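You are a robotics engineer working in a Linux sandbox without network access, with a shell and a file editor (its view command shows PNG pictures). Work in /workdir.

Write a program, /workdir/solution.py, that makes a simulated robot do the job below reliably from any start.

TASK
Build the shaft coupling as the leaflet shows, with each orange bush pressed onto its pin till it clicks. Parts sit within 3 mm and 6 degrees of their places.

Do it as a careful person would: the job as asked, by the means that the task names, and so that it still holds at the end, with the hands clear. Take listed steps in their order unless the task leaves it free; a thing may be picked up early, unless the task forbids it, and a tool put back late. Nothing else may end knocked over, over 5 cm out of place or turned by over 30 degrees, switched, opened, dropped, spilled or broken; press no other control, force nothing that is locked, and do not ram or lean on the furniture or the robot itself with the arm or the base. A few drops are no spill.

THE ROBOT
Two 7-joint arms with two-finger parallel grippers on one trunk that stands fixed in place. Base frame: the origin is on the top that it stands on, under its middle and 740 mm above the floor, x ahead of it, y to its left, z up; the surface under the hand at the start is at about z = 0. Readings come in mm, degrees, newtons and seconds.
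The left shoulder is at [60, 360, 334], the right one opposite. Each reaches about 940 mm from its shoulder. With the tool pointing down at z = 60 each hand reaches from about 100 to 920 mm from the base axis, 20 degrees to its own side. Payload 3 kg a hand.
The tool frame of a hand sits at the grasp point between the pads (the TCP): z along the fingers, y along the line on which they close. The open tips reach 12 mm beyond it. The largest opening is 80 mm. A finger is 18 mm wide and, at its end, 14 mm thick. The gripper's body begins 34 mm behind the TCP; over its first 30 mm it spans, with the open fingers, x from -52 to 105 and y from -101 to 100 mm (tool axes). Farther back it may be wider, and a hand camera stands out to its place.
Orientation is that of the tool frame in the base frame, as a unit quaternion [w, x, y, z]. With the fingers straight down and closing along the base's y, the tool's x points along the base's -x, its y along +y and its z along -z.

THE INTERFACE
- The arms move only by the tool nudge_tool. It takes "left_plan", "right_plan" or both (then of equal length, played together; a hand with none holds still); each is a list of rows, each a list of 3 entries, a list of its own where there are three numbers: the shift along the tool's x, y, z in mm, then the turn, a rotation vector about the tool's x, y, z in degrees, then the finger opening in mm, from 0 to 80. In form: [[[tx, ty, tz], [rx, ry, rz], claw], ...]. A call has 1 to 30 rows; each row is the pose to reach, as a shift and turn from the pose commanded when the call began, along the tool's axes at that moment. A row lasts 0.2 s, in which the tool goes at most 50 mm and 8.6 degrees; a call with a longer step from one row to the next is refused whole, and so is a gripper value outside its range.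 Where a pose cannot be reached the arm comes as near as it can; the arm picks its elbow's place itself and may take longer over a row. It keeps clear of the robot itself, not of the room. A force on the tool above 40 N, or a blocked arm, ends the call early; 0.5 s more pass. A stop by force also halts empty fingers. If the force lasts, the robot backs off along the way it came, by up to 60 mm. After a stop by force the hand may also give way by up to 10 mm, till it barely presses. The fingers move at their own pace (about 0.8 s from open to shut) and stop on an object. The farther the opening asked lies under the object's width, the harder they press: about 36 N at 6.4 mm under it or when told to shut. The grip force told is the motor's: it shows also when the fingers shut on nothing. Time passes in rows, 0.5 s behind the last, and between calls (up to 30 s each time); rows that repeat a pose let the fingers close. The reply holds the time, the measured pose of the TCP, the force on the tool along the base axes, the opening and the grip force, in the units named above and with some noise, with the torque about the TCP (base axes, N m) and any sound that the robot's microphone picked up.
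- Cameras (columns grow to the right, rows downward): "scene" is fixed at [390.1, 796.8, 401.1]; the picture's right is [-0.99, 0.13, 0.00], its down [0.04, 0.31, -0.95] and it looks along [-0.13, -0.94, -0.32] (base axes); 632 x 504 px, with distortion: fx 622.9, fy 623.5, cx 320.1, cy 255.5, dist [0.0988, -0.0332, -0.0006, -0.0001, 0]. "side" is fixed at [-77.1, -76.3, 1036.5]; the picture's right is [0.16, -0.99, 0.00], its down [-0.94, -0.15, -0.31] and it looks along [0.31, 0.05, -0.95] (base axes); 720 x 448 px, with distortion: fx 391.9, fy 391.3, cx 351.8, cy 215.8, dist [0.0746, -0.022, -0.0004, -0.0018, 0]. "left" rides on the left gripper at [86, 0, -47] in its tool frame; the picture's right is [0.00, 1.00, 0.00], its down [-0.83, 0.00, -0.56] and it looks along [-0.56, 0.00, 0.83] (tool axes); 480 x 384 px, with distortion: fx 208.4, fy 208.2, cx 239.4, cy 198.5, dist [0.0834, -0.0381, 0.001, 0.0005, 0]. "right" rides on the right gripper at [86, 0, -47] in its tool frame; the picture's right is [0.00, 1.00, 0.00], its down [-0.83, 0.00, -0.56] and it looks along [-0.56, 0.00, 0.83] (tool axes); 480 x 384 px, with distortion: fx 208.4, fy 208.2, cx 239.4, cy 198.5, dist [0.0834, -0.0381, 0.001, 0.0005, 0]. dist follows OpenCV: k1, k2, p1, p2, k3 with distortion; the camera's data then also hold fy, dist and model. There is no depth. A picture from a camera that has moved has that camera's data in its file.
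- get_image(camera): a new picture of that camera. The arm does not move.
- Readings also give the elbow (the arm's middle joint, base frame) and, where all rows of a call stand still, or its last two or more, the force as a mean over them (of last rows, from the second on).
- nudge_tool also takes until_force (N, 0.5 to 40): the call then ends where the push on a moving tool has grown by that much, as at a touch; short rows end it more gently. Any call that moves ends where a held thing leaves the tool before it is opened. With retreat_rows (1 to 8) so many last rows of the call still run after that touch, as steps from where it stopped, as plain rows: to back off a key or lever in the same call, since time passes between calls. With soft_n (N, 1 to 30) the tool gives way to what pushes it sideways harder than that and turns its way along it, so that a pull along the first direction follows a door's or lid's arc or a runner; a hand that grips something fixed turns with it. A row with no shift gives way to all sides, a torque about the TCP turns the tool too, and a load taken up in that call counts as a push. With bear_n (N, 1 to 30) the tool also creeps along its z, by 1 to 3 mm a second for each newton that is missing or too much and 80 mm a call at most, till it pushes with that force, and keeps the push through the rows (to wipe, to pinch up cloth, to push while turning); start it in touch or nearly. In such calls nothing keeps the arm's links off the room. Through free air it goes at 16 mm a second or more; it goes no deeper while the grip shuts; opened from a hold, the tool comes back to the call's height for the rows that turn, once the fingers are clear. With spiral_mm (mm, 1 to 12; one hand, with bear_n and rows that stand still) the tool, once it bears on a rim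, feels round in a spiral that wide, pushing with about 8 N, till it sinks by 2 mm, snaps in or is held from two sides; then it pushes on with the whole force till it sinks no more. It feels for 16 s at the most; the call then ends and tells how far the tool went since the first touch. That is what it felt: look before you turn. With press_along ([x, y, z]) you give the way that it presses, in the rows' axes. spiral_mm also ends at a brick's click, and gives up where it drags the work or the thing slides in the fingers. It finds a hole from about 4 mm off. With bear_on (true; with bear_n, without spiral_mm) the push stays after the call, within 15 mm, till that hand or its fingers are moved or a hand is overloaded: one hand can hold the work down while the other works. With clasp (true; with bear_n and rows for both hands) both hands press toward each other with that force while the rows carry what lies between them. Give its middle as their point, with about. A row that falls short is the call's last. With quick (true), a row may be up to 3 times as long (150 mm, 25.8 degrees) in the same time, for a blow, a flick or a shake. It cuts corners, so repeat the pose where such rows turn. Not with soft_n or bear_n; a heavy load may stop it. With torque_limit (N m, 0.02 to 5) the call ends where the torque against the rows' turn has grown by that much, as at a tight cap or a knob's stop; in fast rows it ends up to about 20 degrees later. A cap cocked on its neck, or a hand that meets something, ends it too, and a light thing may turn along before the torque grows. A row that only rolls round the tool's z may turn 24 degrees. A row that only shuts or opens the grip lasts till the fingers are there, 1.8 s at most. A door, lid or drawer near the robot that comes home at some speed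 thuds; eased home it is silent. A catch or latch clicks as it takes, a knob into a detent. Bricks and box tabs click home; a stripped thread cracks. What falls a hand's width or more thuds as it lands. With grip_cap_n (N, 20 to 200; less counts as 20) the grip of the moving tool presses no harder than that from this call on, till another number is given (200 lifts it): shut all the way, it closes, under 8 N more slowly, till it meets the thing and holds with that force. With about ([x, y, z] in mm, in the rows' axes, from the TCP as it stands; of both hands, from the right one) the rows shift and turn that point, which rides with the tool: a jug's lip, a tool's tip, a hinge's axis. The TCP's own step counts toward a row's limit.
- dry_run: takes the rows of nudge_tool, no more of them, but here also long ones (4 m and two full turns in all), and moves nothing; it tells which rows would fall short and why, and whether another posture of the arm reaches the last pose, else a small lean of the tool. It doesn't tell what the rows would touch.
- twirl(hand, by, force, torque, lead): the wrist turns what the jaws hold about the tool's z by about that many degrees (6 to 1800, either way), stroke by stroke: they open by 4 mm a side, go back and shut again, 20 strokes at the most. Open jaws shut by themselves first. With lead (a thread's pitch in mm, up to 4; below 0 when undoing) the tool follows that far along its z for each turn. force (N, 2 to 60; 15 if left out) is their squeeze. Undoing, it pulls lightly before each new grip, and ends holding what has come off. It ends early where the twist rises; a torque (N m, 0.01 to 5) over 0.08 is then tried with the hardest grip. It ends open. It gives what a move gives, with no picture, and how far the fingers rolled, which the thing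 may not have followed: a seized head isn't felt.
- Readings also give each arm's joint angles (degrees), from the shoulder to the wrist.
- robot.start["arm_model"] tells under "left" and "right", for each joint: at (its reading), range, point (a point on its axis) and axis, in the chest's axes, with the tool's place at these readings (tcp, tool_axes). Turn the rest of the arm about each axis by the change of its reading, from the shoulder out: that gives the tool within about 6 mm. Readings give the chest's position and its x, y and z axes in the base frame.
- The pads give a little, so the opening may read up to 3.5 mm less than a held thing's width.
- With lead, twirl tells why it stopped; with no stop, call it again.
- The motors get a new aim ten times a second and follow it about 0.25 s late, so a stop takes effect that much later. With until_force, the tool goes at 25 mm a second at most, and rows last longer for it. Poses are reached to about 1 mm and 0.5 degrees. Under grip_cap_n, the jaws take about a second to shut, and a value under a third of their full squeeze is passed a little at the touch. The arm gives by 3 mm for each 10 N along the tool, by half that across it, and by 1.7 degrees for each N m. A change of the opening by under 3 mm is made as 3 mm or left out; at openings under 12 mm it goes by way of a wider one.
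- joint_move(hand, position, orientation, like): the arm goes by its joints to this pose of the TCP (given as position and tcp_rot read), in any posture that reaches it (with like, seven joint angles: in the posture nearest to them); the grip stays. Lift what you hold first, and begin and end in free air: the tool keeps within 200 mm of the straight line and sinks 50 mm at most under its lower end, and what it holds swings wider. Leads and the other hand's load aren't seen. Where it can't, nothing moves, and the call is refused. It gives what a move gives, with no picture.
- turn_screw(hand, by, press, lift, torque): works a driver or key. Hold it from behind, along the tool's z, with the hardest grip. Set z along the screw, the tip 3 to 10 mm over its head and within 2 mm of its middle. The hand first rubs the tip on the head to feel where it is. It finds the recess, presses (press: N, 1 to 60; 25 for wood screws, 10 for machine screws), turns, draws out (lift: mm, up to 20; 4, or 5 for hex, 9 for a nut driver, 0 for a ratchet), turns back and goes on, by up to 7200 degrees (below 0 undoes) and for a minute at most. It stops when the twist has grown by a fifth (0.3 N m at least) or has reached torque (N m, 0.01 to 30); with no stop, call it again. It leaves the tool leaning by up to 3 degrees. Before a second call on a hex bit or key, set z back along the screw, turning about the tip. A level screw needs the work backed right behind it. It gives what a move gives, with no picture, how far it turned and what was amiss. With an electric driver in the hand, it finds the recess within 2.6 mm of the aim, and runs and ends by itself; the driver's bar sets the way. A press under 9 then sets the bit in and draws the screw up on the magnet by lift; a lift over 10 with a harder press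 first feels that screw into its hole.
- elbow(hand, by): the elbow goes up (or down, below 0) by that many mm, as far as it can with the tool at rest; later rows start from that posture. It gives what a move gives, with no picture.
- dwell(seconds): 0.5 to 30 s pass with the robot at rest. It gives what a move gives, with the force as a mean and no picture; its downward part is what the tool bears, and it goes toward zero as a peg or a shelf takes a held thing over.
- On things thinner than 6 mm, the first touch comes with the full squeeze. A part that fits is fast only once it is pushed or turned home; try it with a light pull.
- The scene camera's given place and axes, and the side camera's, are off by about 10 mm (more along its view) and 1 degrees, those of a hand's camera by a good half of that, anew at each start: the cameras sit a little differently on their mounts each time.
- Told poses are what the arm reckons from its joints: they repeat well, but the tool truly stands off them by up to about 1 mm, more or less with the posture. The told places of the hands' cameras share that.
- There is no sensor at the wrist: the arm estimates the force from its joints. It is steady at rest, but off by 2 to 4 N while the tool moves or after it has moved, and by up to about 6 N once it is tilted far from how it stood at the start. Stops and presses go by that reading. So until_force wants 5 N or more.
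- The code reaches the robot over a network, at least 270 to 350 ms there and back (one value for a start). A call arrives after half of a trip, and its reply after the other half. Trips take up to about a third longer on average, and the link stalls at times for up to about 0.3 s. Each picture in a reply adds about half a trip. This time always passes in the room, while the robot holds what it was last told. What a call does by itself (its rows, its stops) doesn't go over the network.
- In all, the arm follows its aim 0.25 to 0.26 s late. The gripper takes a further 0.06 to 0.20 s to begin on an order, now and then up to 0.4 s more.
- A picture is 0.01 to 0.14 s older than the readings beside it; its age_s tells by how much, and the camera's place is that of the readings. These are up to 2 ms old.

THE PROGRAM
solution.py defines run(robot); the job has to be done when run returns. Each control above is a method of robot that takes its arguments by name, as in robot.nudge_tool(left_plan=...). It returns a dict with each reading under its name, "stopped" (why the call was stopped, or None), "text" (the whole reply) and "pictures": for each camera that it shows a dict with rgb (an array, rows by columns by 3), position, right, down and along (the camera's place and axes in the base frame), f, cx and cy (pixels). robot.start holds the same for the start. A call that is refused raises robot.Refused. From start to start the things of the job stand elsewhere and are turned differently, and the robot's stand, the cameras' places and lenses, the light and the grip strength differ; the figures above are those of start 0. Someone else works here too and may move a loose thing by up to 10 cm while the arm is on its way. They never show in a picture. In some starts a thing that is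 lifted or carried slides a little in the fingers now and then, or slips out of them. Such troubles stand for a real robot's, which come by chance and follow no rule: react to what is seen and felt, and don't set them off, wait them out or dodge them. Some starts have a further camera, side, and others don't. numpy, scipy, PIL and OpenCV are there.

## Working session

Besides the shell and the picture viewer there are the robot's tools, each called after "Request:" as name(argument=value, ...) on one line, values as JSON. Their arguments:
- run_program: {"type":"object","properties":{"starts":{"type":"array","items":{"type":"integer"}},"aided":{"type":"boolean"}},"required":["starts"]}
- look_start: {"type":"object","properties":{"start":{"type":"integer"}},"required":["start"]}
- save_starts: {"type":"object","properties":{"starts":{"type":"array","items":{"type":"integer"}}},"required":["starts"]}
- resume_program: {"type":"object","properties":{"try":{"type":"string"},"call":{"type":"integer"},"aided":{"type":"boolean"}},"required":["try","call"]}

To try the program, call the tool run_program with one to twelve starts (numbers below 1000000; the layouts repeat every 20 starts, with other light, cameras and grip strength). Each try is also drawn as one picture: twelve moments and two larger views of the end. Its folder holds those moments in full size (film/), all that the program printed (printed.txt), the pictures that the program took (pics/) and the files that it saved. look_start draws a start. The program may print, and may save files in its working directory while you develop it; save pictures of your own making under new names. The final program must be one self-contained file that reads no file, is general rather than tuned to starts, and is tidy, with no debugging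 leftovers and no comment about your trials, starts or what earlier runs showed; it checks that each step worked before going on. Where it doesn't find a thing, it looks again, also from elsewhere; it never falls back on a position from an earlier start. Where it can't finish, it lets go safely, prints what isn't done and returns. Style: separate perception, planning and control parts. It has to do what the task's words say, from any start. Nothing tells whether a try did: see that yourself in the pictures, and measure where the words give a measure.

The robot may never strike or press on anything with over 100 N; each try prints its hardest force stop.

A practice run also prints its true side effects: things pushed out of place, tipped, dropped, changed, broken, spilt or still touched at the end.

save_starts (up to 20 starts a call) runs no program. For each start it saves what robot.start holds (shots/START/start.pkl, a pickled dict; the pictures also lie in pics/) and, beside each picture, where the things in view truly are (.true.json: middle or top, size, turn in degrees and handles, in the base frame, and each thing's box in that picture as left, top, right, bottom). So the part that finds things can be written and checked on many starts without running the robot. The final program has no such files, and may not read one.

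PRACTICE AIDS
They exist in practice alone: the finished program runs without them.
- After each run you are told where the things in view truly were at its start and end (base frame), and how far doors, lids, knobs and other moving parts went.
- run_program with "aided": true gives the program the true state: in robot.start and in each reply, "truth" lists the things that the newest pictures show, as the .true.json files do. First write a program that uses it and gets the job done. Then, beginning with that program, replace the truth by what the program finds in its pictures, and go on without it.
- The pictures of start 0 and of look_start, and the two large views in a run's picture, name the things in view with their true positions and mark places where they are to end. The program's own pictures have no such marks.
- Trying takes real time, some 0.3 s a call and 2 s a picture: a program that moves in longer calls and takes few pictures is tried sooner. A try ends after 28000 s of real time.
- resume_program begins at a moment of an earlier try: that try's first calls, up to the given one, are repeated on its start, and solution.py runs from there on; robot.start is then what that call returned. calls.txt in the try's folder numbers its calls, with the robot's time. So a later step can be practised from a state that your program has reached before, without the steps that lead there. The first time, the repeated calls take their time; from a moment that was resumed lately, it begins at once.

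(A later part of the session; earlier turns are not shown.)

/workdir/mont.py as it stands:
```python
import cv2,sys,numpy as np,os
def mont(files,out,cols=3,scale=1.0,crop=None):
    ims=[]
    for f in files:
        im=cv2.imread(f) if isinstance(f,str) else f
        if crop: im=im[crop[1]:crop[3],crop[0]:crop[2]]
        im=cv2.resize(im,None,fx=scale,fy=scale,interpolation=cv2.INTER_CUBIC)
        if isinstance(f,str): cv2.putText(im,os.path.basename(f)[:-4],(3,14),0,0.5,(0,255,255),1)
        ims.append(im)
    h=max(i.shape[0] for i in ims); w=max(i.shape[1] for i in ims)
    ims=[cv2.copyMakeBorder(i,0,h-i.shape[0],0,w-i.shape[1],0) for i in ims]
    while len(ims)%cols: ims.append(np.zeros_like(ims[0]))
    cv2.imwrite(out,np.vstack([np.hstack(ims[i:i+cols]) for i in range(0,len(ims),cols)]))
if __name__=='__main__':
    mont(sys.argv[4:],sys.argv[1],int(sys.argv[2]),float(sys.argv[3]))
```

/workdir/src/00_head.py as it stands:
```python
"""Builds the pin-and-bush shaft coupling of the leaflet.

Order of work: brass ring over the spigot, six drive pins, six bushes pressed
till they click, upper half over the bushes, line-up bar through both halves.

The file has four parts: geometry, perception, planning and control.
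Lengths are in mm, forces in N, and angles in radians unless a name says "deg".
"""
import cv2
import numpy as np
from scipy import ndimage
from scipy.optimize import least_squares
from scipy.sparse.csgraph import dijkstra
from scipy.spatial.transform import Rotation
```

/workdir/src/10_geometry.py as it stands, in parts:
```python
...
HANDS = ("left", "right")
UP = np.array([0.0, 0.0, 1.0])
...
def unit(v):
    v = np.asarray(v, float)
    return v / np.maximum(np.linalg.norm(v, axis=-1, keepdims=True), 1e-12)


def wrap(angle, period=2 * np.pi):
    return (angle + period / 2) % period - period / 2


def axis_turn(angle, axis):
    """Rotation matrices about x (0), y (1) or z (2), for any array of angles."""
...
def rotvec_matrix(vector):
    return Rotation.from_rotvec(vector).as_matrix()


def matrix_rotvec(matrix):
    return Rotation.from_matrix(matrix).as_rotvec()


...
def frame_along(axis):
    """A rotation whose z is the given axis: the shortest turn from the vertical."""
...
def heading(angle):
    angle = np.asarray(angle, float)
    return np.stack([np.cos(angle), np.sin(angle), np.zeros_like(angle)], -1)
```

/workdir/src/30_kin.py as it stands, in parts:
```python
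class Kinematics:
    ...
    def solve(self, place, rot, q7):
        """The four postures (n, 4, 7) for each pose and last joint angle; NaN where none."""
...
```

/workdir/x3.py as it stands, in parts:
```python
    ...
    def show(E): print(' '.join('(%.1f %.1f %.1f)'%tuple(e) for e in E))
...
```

View /workdir/v/show.png

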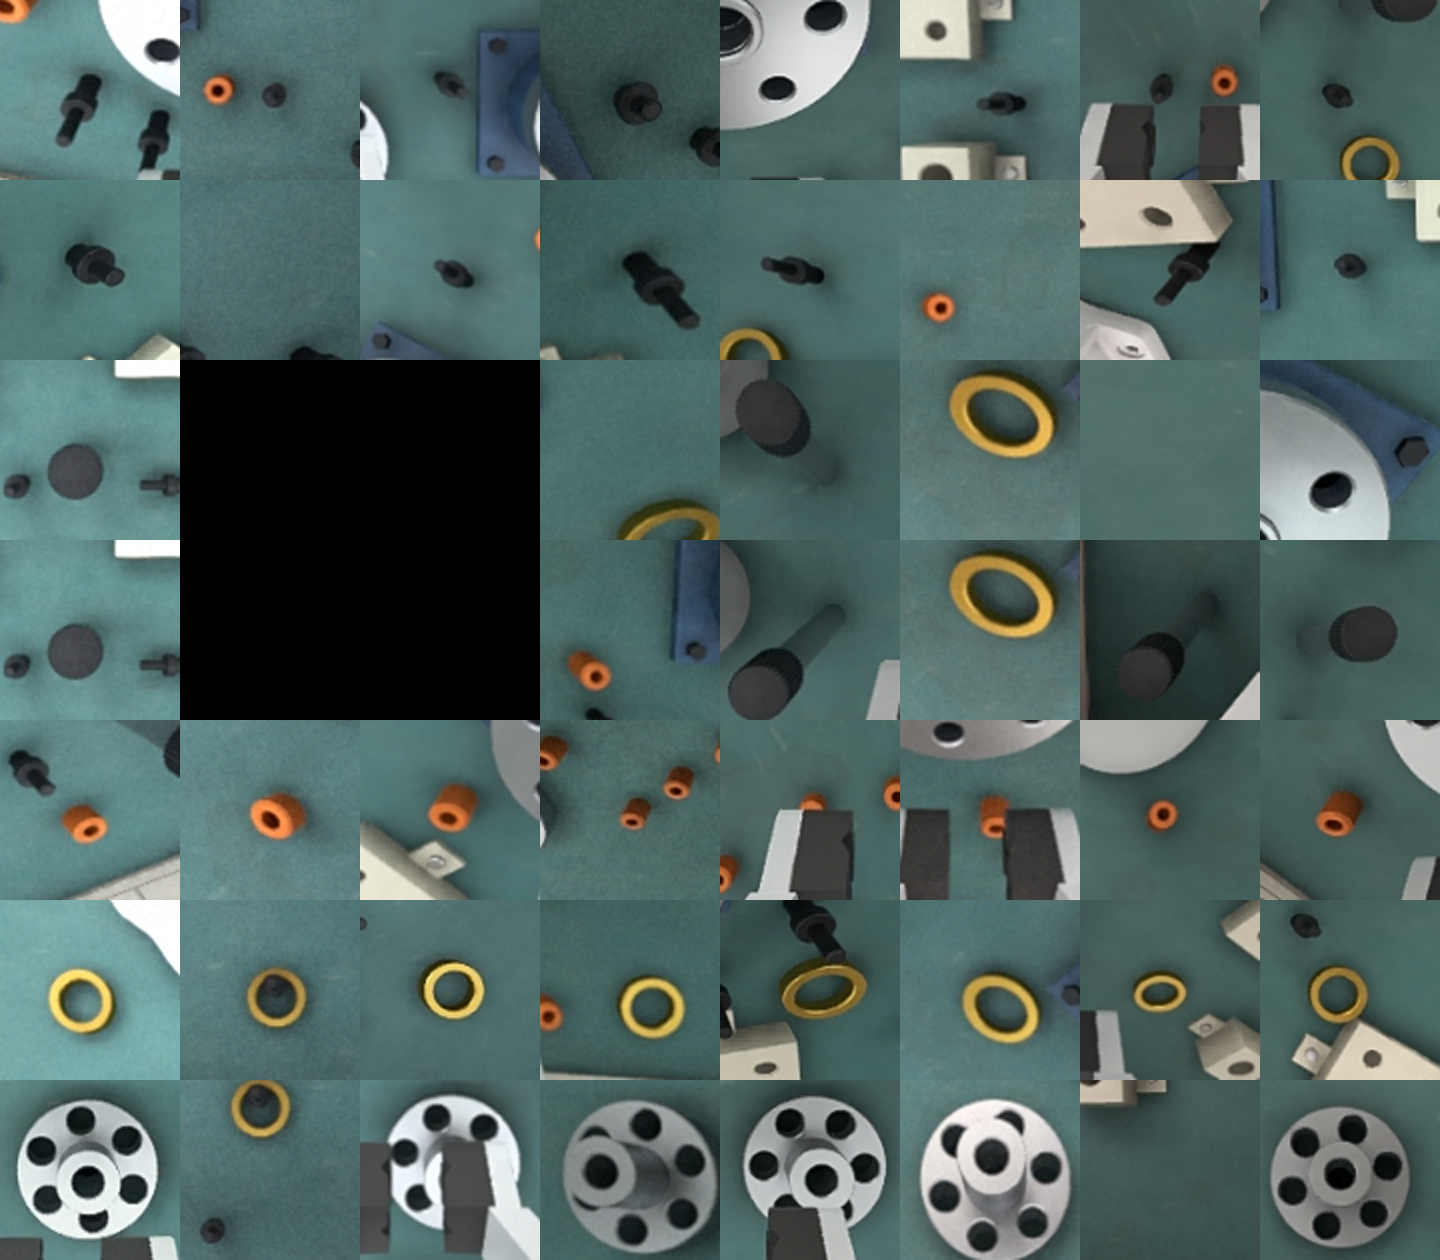

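```bash
cd /workdir; git init -q . 2>/dev/null; git mv -k src/31_solids.py src/11_solids.py 2>/dev/null; rm -f src/31_solids.py
cat > src/11_solids.py <<'E'

class Convex:
    """The space behind a set of planes (point, outward normal)."""

    def __init__(self, planes, centre=(0, 0, 0), reach=np.inf):
        self.normals = unit([normal for _, normal in planes])
        self.offsets = np.einsum("ij,ij->i", self.normals, np.array([p for p, _ in planes], float))
        self.centre, self.reach = np.asarray(centre, float), reach

    def distance(self, points):
        return (points @ self.normals.T - self.offsets).max(-1)

    def crossing(self, eye, rays, margin=0.0):
        """Where each line eye + t * ray enters and leaves the solid, as values of t."""
        slope = rays @ self.normals.T
        t = (self.offsets + margin - self.normals @ eye) / np.where(np.abs(slope) < 1e-9, 1e-9, slope)
        return np.where(slope <= -1e-9, t, -np.inf).max(-1), np.where(slope > -1e-9, t, np.inf).min(-1)


class Box(Convex):
    """An upright box."""

    def __init__(self, centre, size, z_range, yaw=0.0):
        centre = np.array([centre[0], centre[1], np.mean(z_range)])
        self.half = np.array([size[0], size[1], z_range[1] - z_range[0]]) / 2
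        self.rot = axis_turn(yaw, 2)
        planes = [(centre + s * half * axis, s * axis) for half, axis in zip(self.half, self.rot.T) for s in (-1, 1)]
        super().__init__(planes, centre, np.linalg.norm(self.half))

    def distance(self, points):
        out = np.abs((points - self.centre) @ self.rot) - self.half
        return np.linalg.norm(np.maximum(out, 0), axis=-1) + np.minimum(out.max(-1), 0)


class Cylinder:
    """A flat-ended cylinder between two points."""

    def __init__(self, a, b, radius):
        a, b = np.asarray(a, float), np.asarray(b, float)
        self.centre, self.axis = (a + b) / 2, unit(b - a)
        self.half, self.radius = np.linalg.norm(b - a) / 2, radius
        self.reach = np.hypot(self.half, radius)

    def distance(self, points):
        offset = points - self.centre
        along = offset @ self.axis
        side = np.sqrt(np.maximum((offset ** 2).sum(-1) - along ** 2, 0)) - self.radius
        end = np.abs(along) - self.half
        return np.hypot(np.maximum(side, 0), np.maximum(end, 0)) + np.minimum(np.maximum(side, end), 0)

    def crossing(self, eye, rays, margin=0.0):
        offset = eye - self.centre
        height, climb = offset @ self.axis, rays @ self.axis
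        a = np.maximum((rays ** 2).sum(-1) - climb ** 2, 1e-9)
        b = rays @ offset - climb * height
        square = b * b - a * (offset @ offset - height ** 2 - (self.radius + margin) ** 2)
        root = np.sqrt(np.maximum(square, 0))
        climb = np.where(np.abs(climb) < 1e-9, 1e-9, climb)
        middle, span = -height / climb, (self.half + margin) / np.abs(climb)
        enter = np.where(square > 0, np.maximum((-b - root) / a, middle - span), np.inf)
        return enter, np.minimum((root - b) / a, middle + span)


def clearance(solids, points, radii=0.0, horizon=80.0):
    """Least gap between the solids and each set of spheres (..., n, 3), up to the horizon."""
    flat = points.reshape(-1, 3)
    slack = horizon + np.max(radii)
    low, high = flat.min(0) - slack, flat.max(0) + slack
    gap = np.full(points.shape[:-2], horizon)
    for solid in solids:
        if np.all(solid.centre + solid.reach > low) and np.all(solid.centre - solid.reach < high):
            gap = np.minimum(gap, (solid.distance(points) - radii).min(-1))
    return gap


def shadowed(solids, eye, points, margin=0.0, depth=1.0):
    """Which points (n, 3) have one of the solids between them and the eye."""
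    hidden = np.zeros(len(points), bool)
    if len(points) == 0 or len(solids) == 0:
        return hidden
    rays = points - eye
    middle = unit(rays.mean(0))
    spread = np.arccos(np.clip(unit(rays) @ middle, -1, 1)).max()
    towards = np.array([solid.centre for solid in solids]) - eye
    size = (np.array([solid.reach for solid in solids]) + 2 * abs(margin)) / np.linalg.norm(towards, axis=1)
    apart = np.arccos(np.clip(unit(towards) @ middle, -1, 1))
    for index in np.flatnonzero((size >= 1) | (apart < spread + np.arcsin(np.minimum(size, 1)))):
        enter, leave = solids[index].crossing(eye, rays, margin)
        hidden |= (enter < leave) & (enter < depth) & (leave > 0)
    return hidden
E
cat > src/20_view.py <<'E'

# =============================================================================
# Perception
# =============================================================================


def ramp(value, low, high):
    """0 at low, 1 at high, linear between."""
    return np.clip((value - low) / (high - low), 0, 1)


def against_mat(rgb):
    """The picture divided by the mat's local colour, which takes out light and colour cast."""
    picture = rgb.astype(np.float32) + 4
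    small = cv2.resize(picture, None, fx=0.125, fy=0.125, interpolation=cv2.INTER_AREA)
    tint = np.log(small[..., ::2] / small[..., 1:2])
    green = (tint[..., 0] < -0.12) & (tint[..., 1] < 0.2) & (tint[..., 1] < -0.6 * tint[..., 0])
    if green.sum() < 20:
        green[:] = True
    usual = np.median(tint[green], 0)
    weight = (np.abs(tint - usual).max(-1) < 0.1) & green
    weight = (weight if weight.sum() >= 20 else green).astype(np.float32)
    overall = (small * weight[..., None]).sum((0, 1)) / weight.sum()
    total = cv2.GaussianBlur(small * weight[..., None], (0, 0), 4) + 0.01 * overall
    mat = total / (cv2.GaussianBlur(weight, (0, 0), 4)[..., None] + 0.01)
    return picture / cv2.resize(mat, rgb.shape[1::-1], interpolation=cv2.INTER_LINEAR)


def colour_maps(rgb):
    """Per material, how surely each pixel shows it (0 to 1), and a channel that has its edges."""
    relative = against_mat(rgb)
    r, g, b = cv2.split(cv2.GaussianBlur(relative, (0, 0), 0.7))
    red, blue = np.log((r + 0.08) / (g + 0.08)), np.log((b + 0.08) / (g + 0.08))
    plain = ramp(blue, 0.3, 0.2) * ramp(blue, -0.5, -0.35) * ramp(red, 0.85, 0.7)
    evidence = {
        "mat": ramp(np.abs(red), 0.24, 0.14) * ramp(np.abs(blue), 0.2, 0.12) * ramp(g, 0.45, 0.6),
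        "dark": ramp(g - 0.7 * np.clip(red, 0, 0.4), 0.62, 0.42) * plain,
        "orange": ramp(red, 0.7, 0.95) * ramp(red + 0.4 * blue, 0.45, 0.65),
        "brass": ramp(blue, -0.35, -0.6) * ramp(red + 0.4 * blue, 0.65, 0.45),
        "steel": ramp(r, 1.05, 1.35) * ramp(red, 0.12, 0.25) * plain,
        "blue": ramp(blue, 0.15, 0.28),
    }
    r, g, b = cv2.split(relative)
    edges = {"dark": 0.3 * r - g - 0.3 * b, "orange": 2 * (r - g) / (r + g + 0.3),
             "brass": 2 * (0.5 * r + 0.5 * g - b) / (0.5 * r + 0.5 * g + b + 0.3), "steel": 0.5 * r}
    return evidence, edges


def finger_solids(place, rot, opening):
    """The two fingers, each as a tip and a widening root."""
    solids = []
    for side in (-1, 1):
        inner = opening / 2
        for (z0, y0, x0), (z1, y1, x1) in (((12, 14, 9), (-7, 16, 9.5)), ((-7, 16, 9.5), (-40, 31, 12))):
            planes = [([0, inner, z0], [0, -1, 0]), ([0, 0, z0], [0, 0, 1]), ([0, 0, z1], [0, 0, -1]),
                      ([0, inner + y0, z0], [0, z0 - z1, y1 - y0]),
                      ([x0, 0, z0], [z0 - z1, 0, x1 - x0]), ([-x0, 0, z0], [z1 - z0, 0, x1 - x0])]
            axes = rot * [1, side, 1]
            solids.append(Convex([(place + axes @ p, axes @ n) for p, n in planes],
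                                 place + axes @ [0, inner + y1 / 2, (z0 + z1) / 2], 28))
    return solids


class Mount:
    """Where a hand's camera sits in the tool frame: first as told, then as measured."""

    def __init__(self, picture, place, rot):
        self.told = rot.T @ picture_axes(picture)
        self.turn = self.told.copy()
        self.offset = rot.T @ (np.asarray(picture["position"]) - place)


def picture_axes(picture):
    axes = np.stack([picture["right"], picture["down"], picture["along"]], 1)
    return Rotation.from_matrix(axes).as_matrix()


class View:
    """One picture of a hand camera, with the pose it was taken from."""

    def __init__(self, picture, mount, place, opening):
        self.mount, self.place = mount, np.asarray(place, float)
        self.rot = picture_axes(picture) @ mount.told.T
        self.fingers = finger_solids(self.place, self.rot, opening)
        self.focal = np.array([picture["f"], picture.get("fy", picture["f"])])
        self.middle = np.array([picture["cx"], picture["cy"]])
        self.lens = picture.get("dist", np.zeros(5))
        self.size = np.array(picture["rgb"].shape[1::-1])
        self.evidence, self.edges = colour_maps(picture["rgb"])

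    @property
    def eye(self):
        return self.place + self.rot @ self.mount.offset

    @property
    def axes(self):
        return self.rot @ self.mount.turn

    def distort(self, flat):
        k1, k2, p1, p2, k3 = self.lens
        x, y = flat[..., 0], flat[..., 1]
        square = np.minimum(x * x + y * y, 2.4)
        gain = 1 + square * (k1 + square * (k2 + square * k3))
        return np.stack([x * gain + 2 * p1 * x * y + p2 * (square + 2 * x * x),
                         y * gain + 2 * p2 * x * y + p1 * (square + 2 * y * y)], -1)

    def project(self, points):
        local = (points - self.eye) @ self.axes
        flat = np.clip(local[..., :2] / np.maximum(local[..., 2:], 1e-3), -5, 5)
        return self.distort(flat) * self.focal + self.middle

    def on_plane(self, pixels, height):
        """The points at a height that the pixels look at."""
        wanted = (pixels - self.middle) / self.focal
        flat = wanted
        for _ in range(6):
            flat = flat + wanted - self.distort(flat)
        rays = np.concatenate([flat, np.ones_like(flat[..., :1])], -1) @ self.axes.T
        return self.eye + rays * (height - self.eye[2]) / np.minimum(rays[..., 2:], -0.02)

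    def in_frame(self, pixels, border=3):
        return np.all((pixels > border) & (pixels < self.size - 1 - border), -1)

    def sees(self, points, solids=(), margin=1.5):
        """Which points are in the picture and behind neither the fingers nor the solids."""
        seen = self.in_frame(self.project(points))
        seen[seen] = ~shadowed(self.fingers + list(solids), self.eye, points[seen], margin)
        return seen

    @staticmethod
    def sample(channel, pixels):
        return ndimage.map_coordinates(channel, [pixels[..., 1], pixels[..., 0]], order=1, mode="nearest")
E
cat > dev.py <<'E'
import pickle,sys,glob,time
for f in sorted(glob.glob('src/[0-3]*.py')): exec(compile(open(f).read(),f,'exec'))
from mont import mont
np.set_printoptions(precision=2,suppress=True,linewidth=200)
def q2R(q): return Rotation.from_quat([q[1],q[2],q[3],q[0]]).as_matrix()
LOGS=['runs/008_start18','runs/009_start5']+['runs/010_start%d'%s for s in (2,3,9,10,12,13)]
def load(d):
    L=pickle.load(open(d+'/log.pkl','rb')); M={}; V=[]; T={}
    for l in L:
        h=l['cam']
        if h not in HANDS: continue
        p=np.array(l['state'][h+'_position'])
        if h not in M: M[h]=Mount(l['pic'],p,q2R(l['state'][h+'_tcp_rot']))
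        v=View(l['pic'],M[h],p,l['state'][h+'_width']); v.tag=l['tag']; v.hand=h; v.rgb=l['pic']['rgb']; v.truth=l['truth']; V.append(v)
        for t in l['truth'] or []: T[(t['name'],tuple(t['centre']))]=t
    return V,M,list(T.values())
def classes(v):
    col=dict(mat=(40,70,40),dark=(255,0,255),orange=(0,90,255),brass=(0,255,255),steel=(230,230,230),blue=(255,80,0))
    return np.clip(sum(v.evidence[k][...,None]*np.array(c) for k,c in col.items()),0,255).astype(np.uint8)
def bgr(v): return v.rgb[...,::-1].copy()
def mask(v,solids):
    u=np.stack(np.meshgrid(np.arange(v.size[0]),np.arange(v.size[1])),-1).reshape(-1,2).astype(float)
    return shadowed(solids,v.eye,v.on_plane(u,0)).reshape(v.size[::-1])
def draw_mask(im,m,c=(0,0,255)):
    im[m&~ndimage.binary_erosion(m)]=c; return im
E
cat > t1.py <<'E'
exec(open('dev.py').read())
ims=[]
for d,i in (('runs/010_start12',4),('runs/010_start13',3),('runs/009_start5',4),('runs/010_start3',12),('runs/010_start10',13),('runs/010_start2',7)):
    V,M,T=load(d); v=V[i]; ims+=[draw_mask(bgr(v),mask(v,v.fingers)),classes(v)]
mont(ims,'v/show.png',4,0.9)
E
python t1.py
```

```text
(no output)
```

View /workdir/v/show.png

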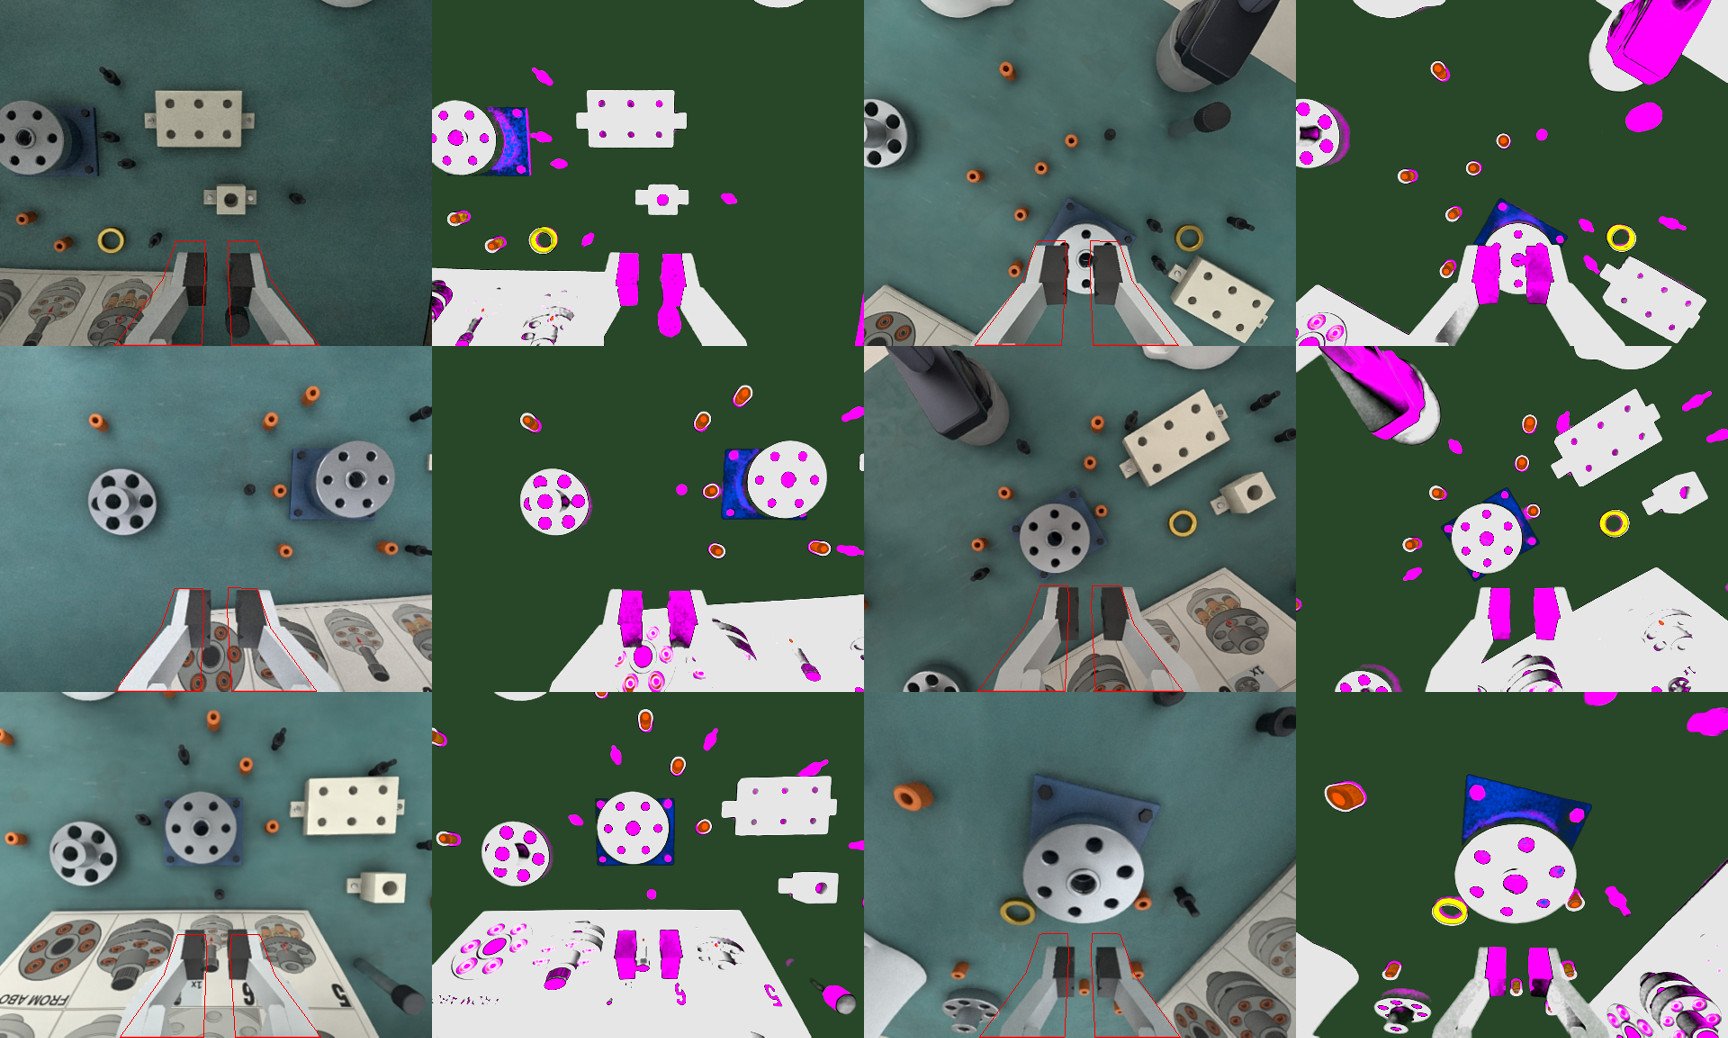

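```bash
cd /workdir; cat > src/12_parts.py <<'E'

@dataclass(frozen=True)
class Shape:
    """A turned part: its sections (radius, from, to) along its axis, from its foot up."""

    material: str
    sections: tuple
    bore: float = 0.0
    holes: float = 0.0

    @property
    def height(self):
        return self.sections[-1][2]

    @property
    def radius(self):
        return max(radius for radius, _, _ in self.sections)


SHAPES = {
    "lower half": Shape("steel", ((50.0, 0.0, 50.0),), holes=6.2),
    "ring": Shape("brass", ((21.0, 0.0, 8.0),), bore=15.0),
    "pin": Shape("dark", ((6.0, 0.0, 15.0), (8.5, 15.0, 22.0), (4.0, 22.0, 40.0))),
    "bush": Shape("orange", ((9.5, 0.0, 18.0),), bore=4.3),
    "upper half": Shape("steel", ((50.0, 0.0, 18.0), (21.0, 18.0, 44.0)), bore=10.0, holes=10.5),
    "bar": Shape("dark", ((9.5, 0.0, 75.0), (15.0, 75.0, 93.0))),
}
HOLE_CIRCLE, HOLE_PITCH = 34.5, np.pi / 3


@dataclass(eq=False)
class Part:
    """A part with the place of its foot; the z of its frame is its axis."""

    kind: str
    place: np.ndarray
    rot: np.ndarray

    @property
    def shape(self):
        return SHAPES[self.kind]

    @property
    def axis(self):
        return self.rot[:, 2]

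    @property
    def middle(self):
        return self.along(self.shape.height / 2)

    @property
    def upright(self):
        return self.axis[2] > np.cos(np.radians(20))

    def along(self, height):
        return self.place + height * self.axis

    def to_base(self, points):
        return self.place + points @ self.rot.T

    def holes(self):
        """The middles of a coupling half's six holes, on the top of its flange."""
        return self.to_base(HOLE_CIRCLE * heading(np.arange(6) * HOLE_PITCH) + self.shape.sections[0][2] * UP)

    def solids(self):
        return [Cylinder(self.along(a), self.along(b), radius) for radius, a, b in self.shape.sections]

    def moved(self, shift=np.zeros(3), turn=np.eye(3), pivot=None):
        pivot = self.middle if pivot is None else pivot
        return Part(self.kind, pivot + shift + turn @ (self.place - pivot), turn @ self.rot)


def standing(kind, place, yaw=0.0):
    return Part(kind, np.array(place, float), axis_turn(yaw, 2))


def lying(kind, place, bearing):
    """A part at rest on its side, its middle above a place and its axis along a bearing."""
    shape = SHAPES[kind]
    foot = shape.sections[0][0]
    rise = max(np.arctan2(radius - foot, start) for radius, start, _ in shape.sections)
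    axis = np.cos(rise) * heading(bearing) + np.sin(rise) * UP
    back = shape.height / 2 * np.cos(rise) * heading(bearing)
    return Part(kind, np.asarray(place, float) - back + foot * np.cos(rise) * UP, frame_along(axis))


def solids_of(parts):
    return [solid for part in parts for solid in part.solids()]
E
sed -i 's/^import cv2$/from dataclasses import dataclass, field\n\nimport cv2/; /least_squares/d' src/00_head.py
cat > src/21_fit.py <<'E'

def silhouette(part, eye, grow=0.0):
    """Points of a part's outline as seen from the eye, with their tangents and outward normals."""
    sections = [(r + grow, a - grow, b + grow) for r, a, b in part.shape.sections]
    shown = sections[-1:] if part.kind == "bar" and part.upright else sections
    eye_local = (eye - part.place) @ part.rot
    out = []
    for radius, low, high in shown:
        radial = heading(np.linspace(0, 2 * np.pi, int(16 + 1.2 * radius), endpoint=False))
        facing = radial @ eye_local > radius
        for height, sign in ((low, -1), (high, 1)):
            rim = radial[facing != (sign * (eye_local[2] - height) > 0)]
            out.append([radius * rim + height * UP, np.cross(UP, rim), rim + sign * UP])
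        if np.hypot(*eye_local[:2]) > radius:
            grazing = np.arccos(radius / np.hypot(*eye_local[:2])) * np.array([-1, 1])
            sides = heading(np.arctan2(eye_local[1], eye_local[0]) + grazing)
            heights = np.linspace(low, high, int((high - low) / 3) + 3)[1:-1]
            sides, heights = np.repeat(sides, len(heights), 0), np.tile(heights, 2)[:, None]
            out.append([radius * sides + heights * UP, np.tile(UP, (len(sides), 1)), sides])
    points, tangents, normals = (np.concatenate(column) @ part.rot.T for column in zip(*out))
    points += part.place
    own = [Cylinder(part.along(a), part.along(b), r) for r, a, b in shown]
    keep = ~shadowed(own, eye, points + 0.6 * unit(normals), depth=np.inf)
    return points[keep], tangents[keep], normals[keep]


def face_rims(part, eye, grow=0.0):
    """As silhouette, for the rims on a part's upper faces: of its holes, bore and outside."""
    shape = part.shape
    circles = [(np.array([0, 0, top]), radius + grow, 1) for radius, _, top in shape.sections]
    if shape.bore:
        circles.append((np.array([0, 0, shape.height]), shape.bore - grow, -1))
    if shape.holes:
        circles += [(centre, shape.holes - grow, -1) for centre in (part.holes() - part.place) @ part.rot]
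    out = []
    for centre, radius, sign in circles:
        radial = heading(np.linspace(0, 2 * np.pi, int(14 + radius), endpoint=False))
        out.append([centre + radius * radial, np.cross(UP, radial), sign * radial])
    points, tangents, normals = (np.concatenate(column) @ part.rot.T for column in zip(*out))
    points += part.place
    flange = (points - part.place) @ part.axis < shape.height - 1
    keep = ~(flange & shadowed(part.solids()[1:], eye, points, 1.5))
    return points[keep], tangents[keep], normals[keep]


def outline(part, eye, grow=0.0):
    """The edges by which a part is known. The sides of bright metal mirror the mat, so are left out."""
    mirrors = part.shape.material in ("steel", "brass") and part.upright
    return (face_rims if mirrors else silhouette)(part, eye, grow)


def likeness(part, views, solids):
    """How well a part explains the pictures (1 at best), and how many whole views of it that rests on."""
    total = weight = 0.0
    for view in views:
        if not view.in_frame(view.project(part.middle), -20):
            continue
        inner, outer = outline(part, view.eye, -1.8)[0], outline(part, view.eye, 3.0)[0]
        seen_in, seen_out = view.sees(inner, solids), view.sees(outer, solids)
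        share = min(seen_in.mean(), seen_out.mean())
        if share > 0.25:
            evidence = view.evidence[part.shape.material]
            fill = view.sample(evidence, view.project(inner[seen_in])).mean()
            leak = view.sample(evidence, view.project(outer[seen_out])).mean()
            total += share * (fill - leak)
            weight += share
    return total / max(weight, 1e-9), weight


def edge_misses(part, view, solids, reach):
    """Outline points, how far (px) the picture's edge lies outside each, and its change per mm moved."""
    points, tangents, normals = outline(part, view.eye)
    seen = view.sees(points, solids, 2.5)
    points, tangents, normals = points[seen], tangents[seen], normals[seen]
    pixels = view.project(points)
    slopes = (view.project(points[:, None] + 0.1 * np.eye(3)) - pixels[:, None]) / 0.1
    across = unit(np.einsum("ni,nij->nj", tangents, slopes)[:, ::-1] * [1, -1])
    gains = np.einsum("nij,nj->ni", slopes, across)
    sign = np.sign((gains * normals).sum(1))[:, None]
    steps = np.arange(-reach - 1.5, reach + 1.6, 0.25)
    profile = view.sample(view.edges[part.shape.material], pixels[:, None] + (sign * across)[:, None] * steps[:, None])
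    fall = -4 * ndimage.gaussian_filter1d(profile, 2.5, axis=1, order=1)
    best = 5 + (fall * np.exp(-0.25 * (steps / reach) ** 2))[:, 5:-5].argmax(1)
    before, peak, after = (fall[np.arange(len(best)), best + k] for k in (-1, 0, 1))
    misses = steps[best] + 0.25 * np.clip(0.5 * (before - after) / np.minimum(before - 2 * peak + after, -1e-6), -1, 1)
    found = (peak > 0.05) & (peak >= before) & (peak >= after)
    return points[found], misses[found], (sign * gains)[found]


def robust_step(slopes, misses, sigmas, drift):
    """The change of the unknowns that best removes the misses, given their spreads and drift so far."""
    prior = 1 / np.square(sigmas)
    weights = np.ones(len(misses))
    for scale in (2.0, 1.0, 0.6, 0.45, 0.45):
        weighted = slopes.T * weights
        step = np.linalg.solve(weighted @ slopes + np.diag(prior), weighted @ misses - prior * drift)
        weights = 1 / (1 + ((misses - slopes @ step) / scale) ** 2)
    return step


def twist_slopes(points, gains, pivot, basis):
    """How the misses change with a shift along, and a turn about, each axis of the basis."""
    return np.hstack([gains @ basis, np.cross(points - pivot, gains) @ basis])


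ON_TABLE = (20, 20, 1e-4, 1e-6, 1e-6, 0.5)
LEVEL = (20, 20, 20, 1e-6, 1e-6, 0.5)
FREE = (20, 20, 20, 0.3, 0.3, 0.3)


def fit_part(part, views, solids, sigmas=ON_TABLE, reaches=(4, 3, 2), basis=np.eye(3), pivot=None):
    """The part moved onto its edges in the views; sigmas say how freely it may shift and turn."""
    views = [view for view in views if view.in_frame(view.project(part.middle), -30)]
    drift = np.zeros(6)
    for reach in reaches if views else ():
        points, misses, gains = map(np.concatenate, zip(*(edge_misses(part, v, solids, reach) for v in views)))
        centre = part.middle if pivot is None else pivot
        step = robust_step(twist_slopes(points, gains, centre, basis), misses, sigmas, drift)
        part = part.moved(basis @ step[:3], rotvec_matrix(basis @ step[3:]), centre)
        drift += step
    return part


def calibrate(mount, views, flanges):
    """Corrects the camera's mount so that all views show the fixed flange in one place.

    flanges holds the flange as each view alone puts it. Returns the common one.
    """
    sigmas = np.array([8, 8, 8, 0.02, 0.02, 0.02, 50, 50, 0.01, 1e-6, 1e-6, 1])
    flange, drift = flanges[0], np.zeros(12)
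    targets = []
    for view, own in zip(views, flanges):
        turns = wrap(yaw_about_z(flange.rot) - yaw_about_z(own.rot), HOLE_PITCH)
        own = standing(own.kind, own.place, yaw_about_z(flange.rot) - turns)
        targets.append(view.project(own.holes()))
    for reach in (0, 0, 0, 4, 3, 2, 2):
        slopes, misses = [], []
        for view, target in zip(views, targets):
            points, miss, gains = edge_misses(flange, view, (), reach) if reach else point_misses(flange.holes(), view, target)
            slopes.append(np.hstack([-twist_slopes(points, gains, view.eye, view.rot),
                                     twist_slopes(points, gains, flange.place, np.eye(3))]))
            misses.append(miss)
        step = robust_step(np.concatenate(slopes), np.concatenate(misses), sigmas, drift)
        mount.offset, mount.turn = mount.offset + step[:3], rotvec_matrix(step[3:6]) @ mount.turn
        flange = flange.moved(step[6:9], rotvec_matrix(step[9:]), flange.place)
        drift += step
    return flange


def point_misses(points, view, targets):
    """As edge_misses, for points whose places in the picture are known."""
    pixels = view.project(points)
    slopes = (view.project(points[:, None] + 0.1 * np.eye(3)) - pixels[:, None]) / 0.1
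    return np.repeat(points, 2, 0), (targets - pixels).ravel(), slopes.transpose(0, 2, 1).reshape(-1, 3)
E
cat >> src/10_geometry.py <<'E'


def yaw_about_z(rot):
    return np.arctan2(rot[1, 0], rot[0, 0])
E
cat > src/22_find.py <<'E'

# The part of the bench that is searched, as a grid of points 2 mm apart.
CELL = 2.0
BENCH = np.stack(np.meshgrid(np.arange(-40, 720, CELL), np.arange(-620, 620, CELL), [0.0], indexing="ij"), -1)[:, :, 0]


def top_down(view, channel, height):
    """A channel of a view as it falls on the bench grid at a height, and where the view sees that."""
    pixels = view.project(BENCH + height * UP).astype(np.float32)
    coarse = BENCH[::3, ::3] + height * UP
    seen = view.in_frame(pixels[::3, ::3])
    seen[seen] = ~shadowed(view.fingers, view.eye, coarse[seen], 6)
    seen = cv2.erode(seen.astype(np.uint8), np.ones((3, 3))).repeat(3, 0).repeat(3, 1)[:len(BENCH), :BENCH.shape[1]]
    return cv2.remap(channel, pixels, None, cv2.INTER_LINEAR), seen > 0


def match_half(kind, view, solids):
    """The coupling half that matches one view best, by its bright face with six holes, and its score."""
    shape = SHAPES[kind]
    face, seen = top_down(view, view.evidence["steel"], shape.sections[0][2])
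    face = np.where(seen, face, 0.5).astype(np.float32)
    grid = np.stack(np.mgrid[-30:31, -30:31], -1) * CELL
    radius = np.linalg.norm(grid, axis=-1)
    around = (radius > shape.radius + 3) & (radius < shape.radius + 9)
    yaws, scores = np.arange(6) * HOLE_PITCH / 6, []
    for yaw in yaws:
        holes = HOLE_CIRCLE * heading(yaw + np.arange(6) * HOLE_PITCH)[:, :2]
        to_hole = np.linalg.norm(grid[:, :, None] - holes, axis=-1).min(-1) - shape.holes
        metal, hole = (to_hole > 1.5) & (radius > 24) & (radius < shape.radius - 2), to_hole < -1
        scores.append(cv2.filter2D(face, -1, metal / metal.sum() - 0.65 * hole / hole.sum() - 0.35 * around / around.sum()))
    best = np.max(scores, 0)
    peaks = np.argwhere((best == cv2.dilate(best, np.ones((21, 21)))) & (best > 0.45))
    found = []
    for i, j in peaks:
        part = standing(kind, BENCH[i, j], yaws[np.argmax([score[i, j] for score in scores])])
        if view.sees(part.holes(), solids).sum() >= 4:
            part = fit_part(part, [view], solids)
            found.append((likeness(part, [view], solids), part))
    return max(((score * min(1, weight / 0.7), part) for (score, weight), part in found),
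               key=lambda entry: entry[0], default=(0.0, None))
E
cat > t2.py <<'E'
exec(open('dev.py').read())
for d in LOGS:
    V,M,T=load(d); t=time.time(); print(d,[(t['centre'],t['yaw']) for t in T if t['name'].startswith('lower')])
    for h in HANDS:
        W=[v for v in V if v.hand==h]; F=[match_half('lower half',v,[]) for v in W]
        print('  ',h,' '.join('%.2f%s'%(s,'' if p is None else tuple(int(a) for a in p.place[:2])) for s,p in F))
        ok=[i for i,(s,p) in enumerate(F) if s>0.7][::-1]
        o=M[h].offset.copy(); f=calibrate(M[h],[W[i] for i in ok],[F[i][1] for i in ok])
        print('      mount',M[h].offset,M[h].offset-o,np.degrees(matrix_rotvec(M[h].turn@M[h].told.T)),'flange',f.place,'%.2f'%np.degrees(wrap(yaw_about_z(f.rot),HOLE_PITCH)))
        print('      ',*[fit_part(f,[W[i]],[],LEVEL).place-f.place for i in ok])
    print(time.time()-t)
    pickle.dump(M and {h:(m.offset,m.turn) for h,m in M.items()},open(d+'/mount.pkl','wb'))
E
python t2.py
```

```text
runs/008_start18 [([330.0, 10.0, 31.0], -90.0)]
   left 0.00 0.00 0.00 1.00(337, 3) 0.92(333, 0) 0.79(340, 8) 0.76(328, 0) 0.70(322, 13)
      mount [ 89.64   5.57 -43.83] [3.34 5.47 3.64] [0.02 0.63 0.15] flange [329.75   9.35   0.  ] -29.94
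       [ 0.05 -0.05  0.06] [0.01 0.05 0.04] [ 0.13  0.19 -0.09] [-0.03 -0.27 -0.62] [-0.18 -0.39 -0.72]
   right 0.00 0.34(302, -375) 0.00 0.96(327, 11) 0.97(329, 6) 0.87(330, 11) 0.84(332, 7) 0.88(328, 8)
      mount [ 82.71   1.99 -42.44] [-2.91  2.42  5.19] [-0.08 -0.34  0.08] flange [329.93  10.08  -0.  ] 29.97
       [ 0.13  0.   -0.11] [-0.18  0.02  0.07] [ 0.01  0.04 -0.05] [ 0.47 -0.14 -1.01] [ 0.23 -0.76  1.08]
1.780517816543579
runs/009_start5 [([330.0, 10.0, 31.0], -90.0)]
   left 0.00 0.00 0.00 0.00 1.00(330, 14) 1.00(335, 11) 1.00(330, 15) 0.98(335, 7) 0.98(326, 3)
      mount [ 88.85  -5.21 -46.58] [ 2.6  -5.93  1.29] [ 0.33  0.14 -1.06] flange [329.74   9.15   0.  ] 29.87
       [ 0.02 -0.05  0.08] [-0.08  0.16  0.11] [ 0.24  0.01 -0.23] [-0.09  0.14  0.03] [0.14 0.46 0.75]
   right 0.33(359, -321) 0.00 0.26(337, -307) 0.41(341, -297) 0.99(327, 15) 1.00(323, 10) 0.95(335, 6) 0.96(324, 5) 0.97(327, 15)
      mount [ 79.21  -4.67 -44.92] [-6.95 -4.83  2.19] [-0.07  0.26 -0.78] flange [330.09   9.92  -0.  ] -29.87
       [-0.   -0.03  0.11] [-0.11  0.17 -0.02] [-0.05  0.05 -0.13] [ 0.01  0.07 -0.4 ] [ 0.17 -0.9   1.18]
1.9163119792938232
runs/010_start2 [([330.0, -90.0, 31.0], -90.0)]
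   left 0.00 0.00 0.00 0.00 0.96(337, -82) 0.99(339, -93) 0.99(337, -84) 0.98(334, -97) 0.99(322, -93)
      mount [ 95.18  -3.84 -50.9 ] [ 8.77 -3.92 -3.24] [-0.1   0.6  -0.55] flange [330.38 -89.85  -0.  ] 29.95
       [-0.1  -0.01 -0.08] [ 0.04 -0.11 -0.09] [-0.15 -0.26  0.42] [ 0.28  0.01 -0.74] [0.05 0.27 0.37]
   right 0.39(223, -443) 0.32(207, -441) 0.27(194, -418) 1.00(330, -87) 0.99(333, -89) 1.00(330, -86) 1.00(327, -91) 1.00(329, -86) 0.99(333, -89)
      mount [ 87.81  -4.28 -48.18] [ 1.9  -3.4  -1.04] [-0.24  0.34 -0.41] flange [329.86 -89.96  -0.  ] -29.94
       [ 0.05 -0.11  0.13] [-0.03  0.03  0.2 ] [0.21 0.02 0.04] [-0.41  0.1  -0.28] [ 0.13 -0.2   0.07] [ 0.38 -0.   -1.21]
2.0732994079589844
runs/010_start3 [([230.0, 10.0, 31.0], -90.0)]
   left 0.00 0.00 0.00 0.99(231, 15) 0.95(230, 14) 1.00(231, 14) 0.99(225, 13) 0.98(234, 12) 0.98(231, 4)
      mount [ 84.04  -4.53 -49.84] [-2.02 -4.37 -1.63] [-0.03  0.29  0.55] flange [229.47   9.63  -0.  ] 29.94
       [-0.07 -0.06  0.05] [ 0.02 -0.01 -0.2 ] [ 0.04 -0.12  0.17] [ 0.01  0.03 -0.42] [ 0.01 -0.04  0.  ] [ 0.05 -0.27 -1.02]
   right 0.38(360, -326) 0.00 0.00 0.86(234, 2) 0.85(239, -2) 0.79(234, 6) 0.66(230, 16) 0.68(236, 8) 0.64(227, 3)
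      mount [ 89.14   8.87 -56.8 ] [ 4.83  8.21 -9.32] [ 0.68  0.69 -0.54] flange [228.49   9.19  -0.  ] -29.80
       [ 0.18  0.37 -1.16] [ 0.39 -0.59  0.85] [ 0.25  0.23 -0.62]
2.1393303871154785
runs/010_start9 [([330.0, -40.0, 31.0], -90.0)]
   left 0.00 0.00 0.00 0.29(180, -61) 0.85(325, -46) 0.82(328, -35) 0.61(326, -40) 0.63(332, -34) 0.60(333, -43)
      mount [ 81.5   -0.93 -41.88] [-4.46 -0.53  6.28] [-0.34 -0.35 -0.51] flange [330.35 -36.78   0.  ] -29.66
       [-0.24  0.22  0.52] [0.05 0.29 0.33]
   right 0.00 0.00 0.00 0.33(189, -78) 0.94(333, -50) 0.96(335, -45) 0.84(331, -32) 0.83(337, -42) 0.80(326, -45)
      mount [ 88.61   7.41 -52.83] [ 2.93  6.53 -5.55] [-0.12  0.36 -0.53] flange [330.25 -39.66  -0.  ] -29.75
       [-0.06  0.03  0.06] [ 0.21  0.17 -0.04] [-0.01 -0.12 -0.01] [ 0.1   0.19 -0.66] [ 0.28 -0.73  1.35]
2.0909061431884766
runs/010_start10 [([330.0, -190.0, 31.0], -90.0)]
   left 0.00 0.00 0.00 0.00 0.00 0.97(328, -188) 0.90(327, -190) 0.89(329, -187) 0.93(331, -189)
      mount [ 86.45   0.88 -51.53] [ 0.14  0.5  -4.04] [ 0.14  0.11 -0.09] flange [ 329.72 -189.5    -0.  ] -29.92
       [0.08 0.03 0.24] [ 0.13 -0.01 -0.03] [ 0.17 -0.12 -0.13] [ 0.33 -0.2  -1.12]
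   right 0.99(326, -195) 0.99(324, -194) 0.97(326, -191) 0.97(327, -188) 0.97(328, -190) 0.92(328, -191) 0.71(335, -189) 0.75(328, -194) 0.73(325, -187)
      mount [ 86.04   0.53 -53.13] [ 0.14  1.89 -6.32] [-0.17 -0.01  0.49] flange [ 330.42 -189.38   -0.  ] 29.87
       [ 0.2  -0.05 -0.35] [-0.17  0.1   0.08] [ 0.02 -0.01 -0.04] [-0.27  0.18 -0.15] [-0.02 -0.3  -0.39] [ 1.05 -0.52 -1.29] [ 0.62 -0.06 -1.13] [ 0.03 -1.43  1.2 ] [ 0.01 -0.88  1.13]
2.2276623249053955
runs/010_start12 [([330.0, -90.0, 31.0], -90.0)]
   left 0.00 0.00 0.00 0.00 0.98(332, -84) 1.00(334, -90) 1.00(333, -86) 1.00(332, -94) 1.00(325, -91)
      mount [ 90.12  -1.14 -48.08] [ 4.3  -1.02  0.04] [ 0.39  0.02 -0.27] flange [329.98 -90.01  -0.  ] -29.88
       [0.13 0.04 0.1 ] [-0.02 -0.26 -0.08] [ 0.03  0.13 -0.14] [ 0.33 -0.14 -1.  ] [ 0.02 -0.54 -0.57]
   right 0.24(334, -412) 0.00 0.31(311, -392) 0.89(334, -85) 0.76(334, -80) 0.55(329, -83) 0.34(327, -91) 0.29(326, -85) 0.29(338, -87)
      mount [ 82.89  -1.76 -37.67] [-2.29 -2.03 10.13] [0.8  0.2  0.51] flange [331.  -90.8   0. ] 29.80
       [ 0.02 -0.06  0.15] [-0.05 -0.02  0.07]
2.327939033508301
runs/010_start13 [([330.0, 10.0, 31.0], -90.0)]
   left 0.00 0.00 0.00 0.00 0.61(330, -1) 0.44(331, 9) 0.20(329, 11) 0.26(330, 12) 0.22(331, 8)Traceback (most recent call last):
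  File "/workdir/t2.py", line 8, in <module>
    o=M[h].offset.copy(); f=calibrate(M[h],[W[i] for i in ok],[F[i][1] for i in ok])
                            ~~~~~~~~~^^^^^^^^^^^^^^^^^^^^^^^^^^^^^^^^^^^^^^^^^^^^^^^
  File "src/21_fit.py", line 130, in calibrate
    flange, drift = flanges[0], np.zeros(12)
                    ~~~~~~~^^^
IndexError: list index out of range
```

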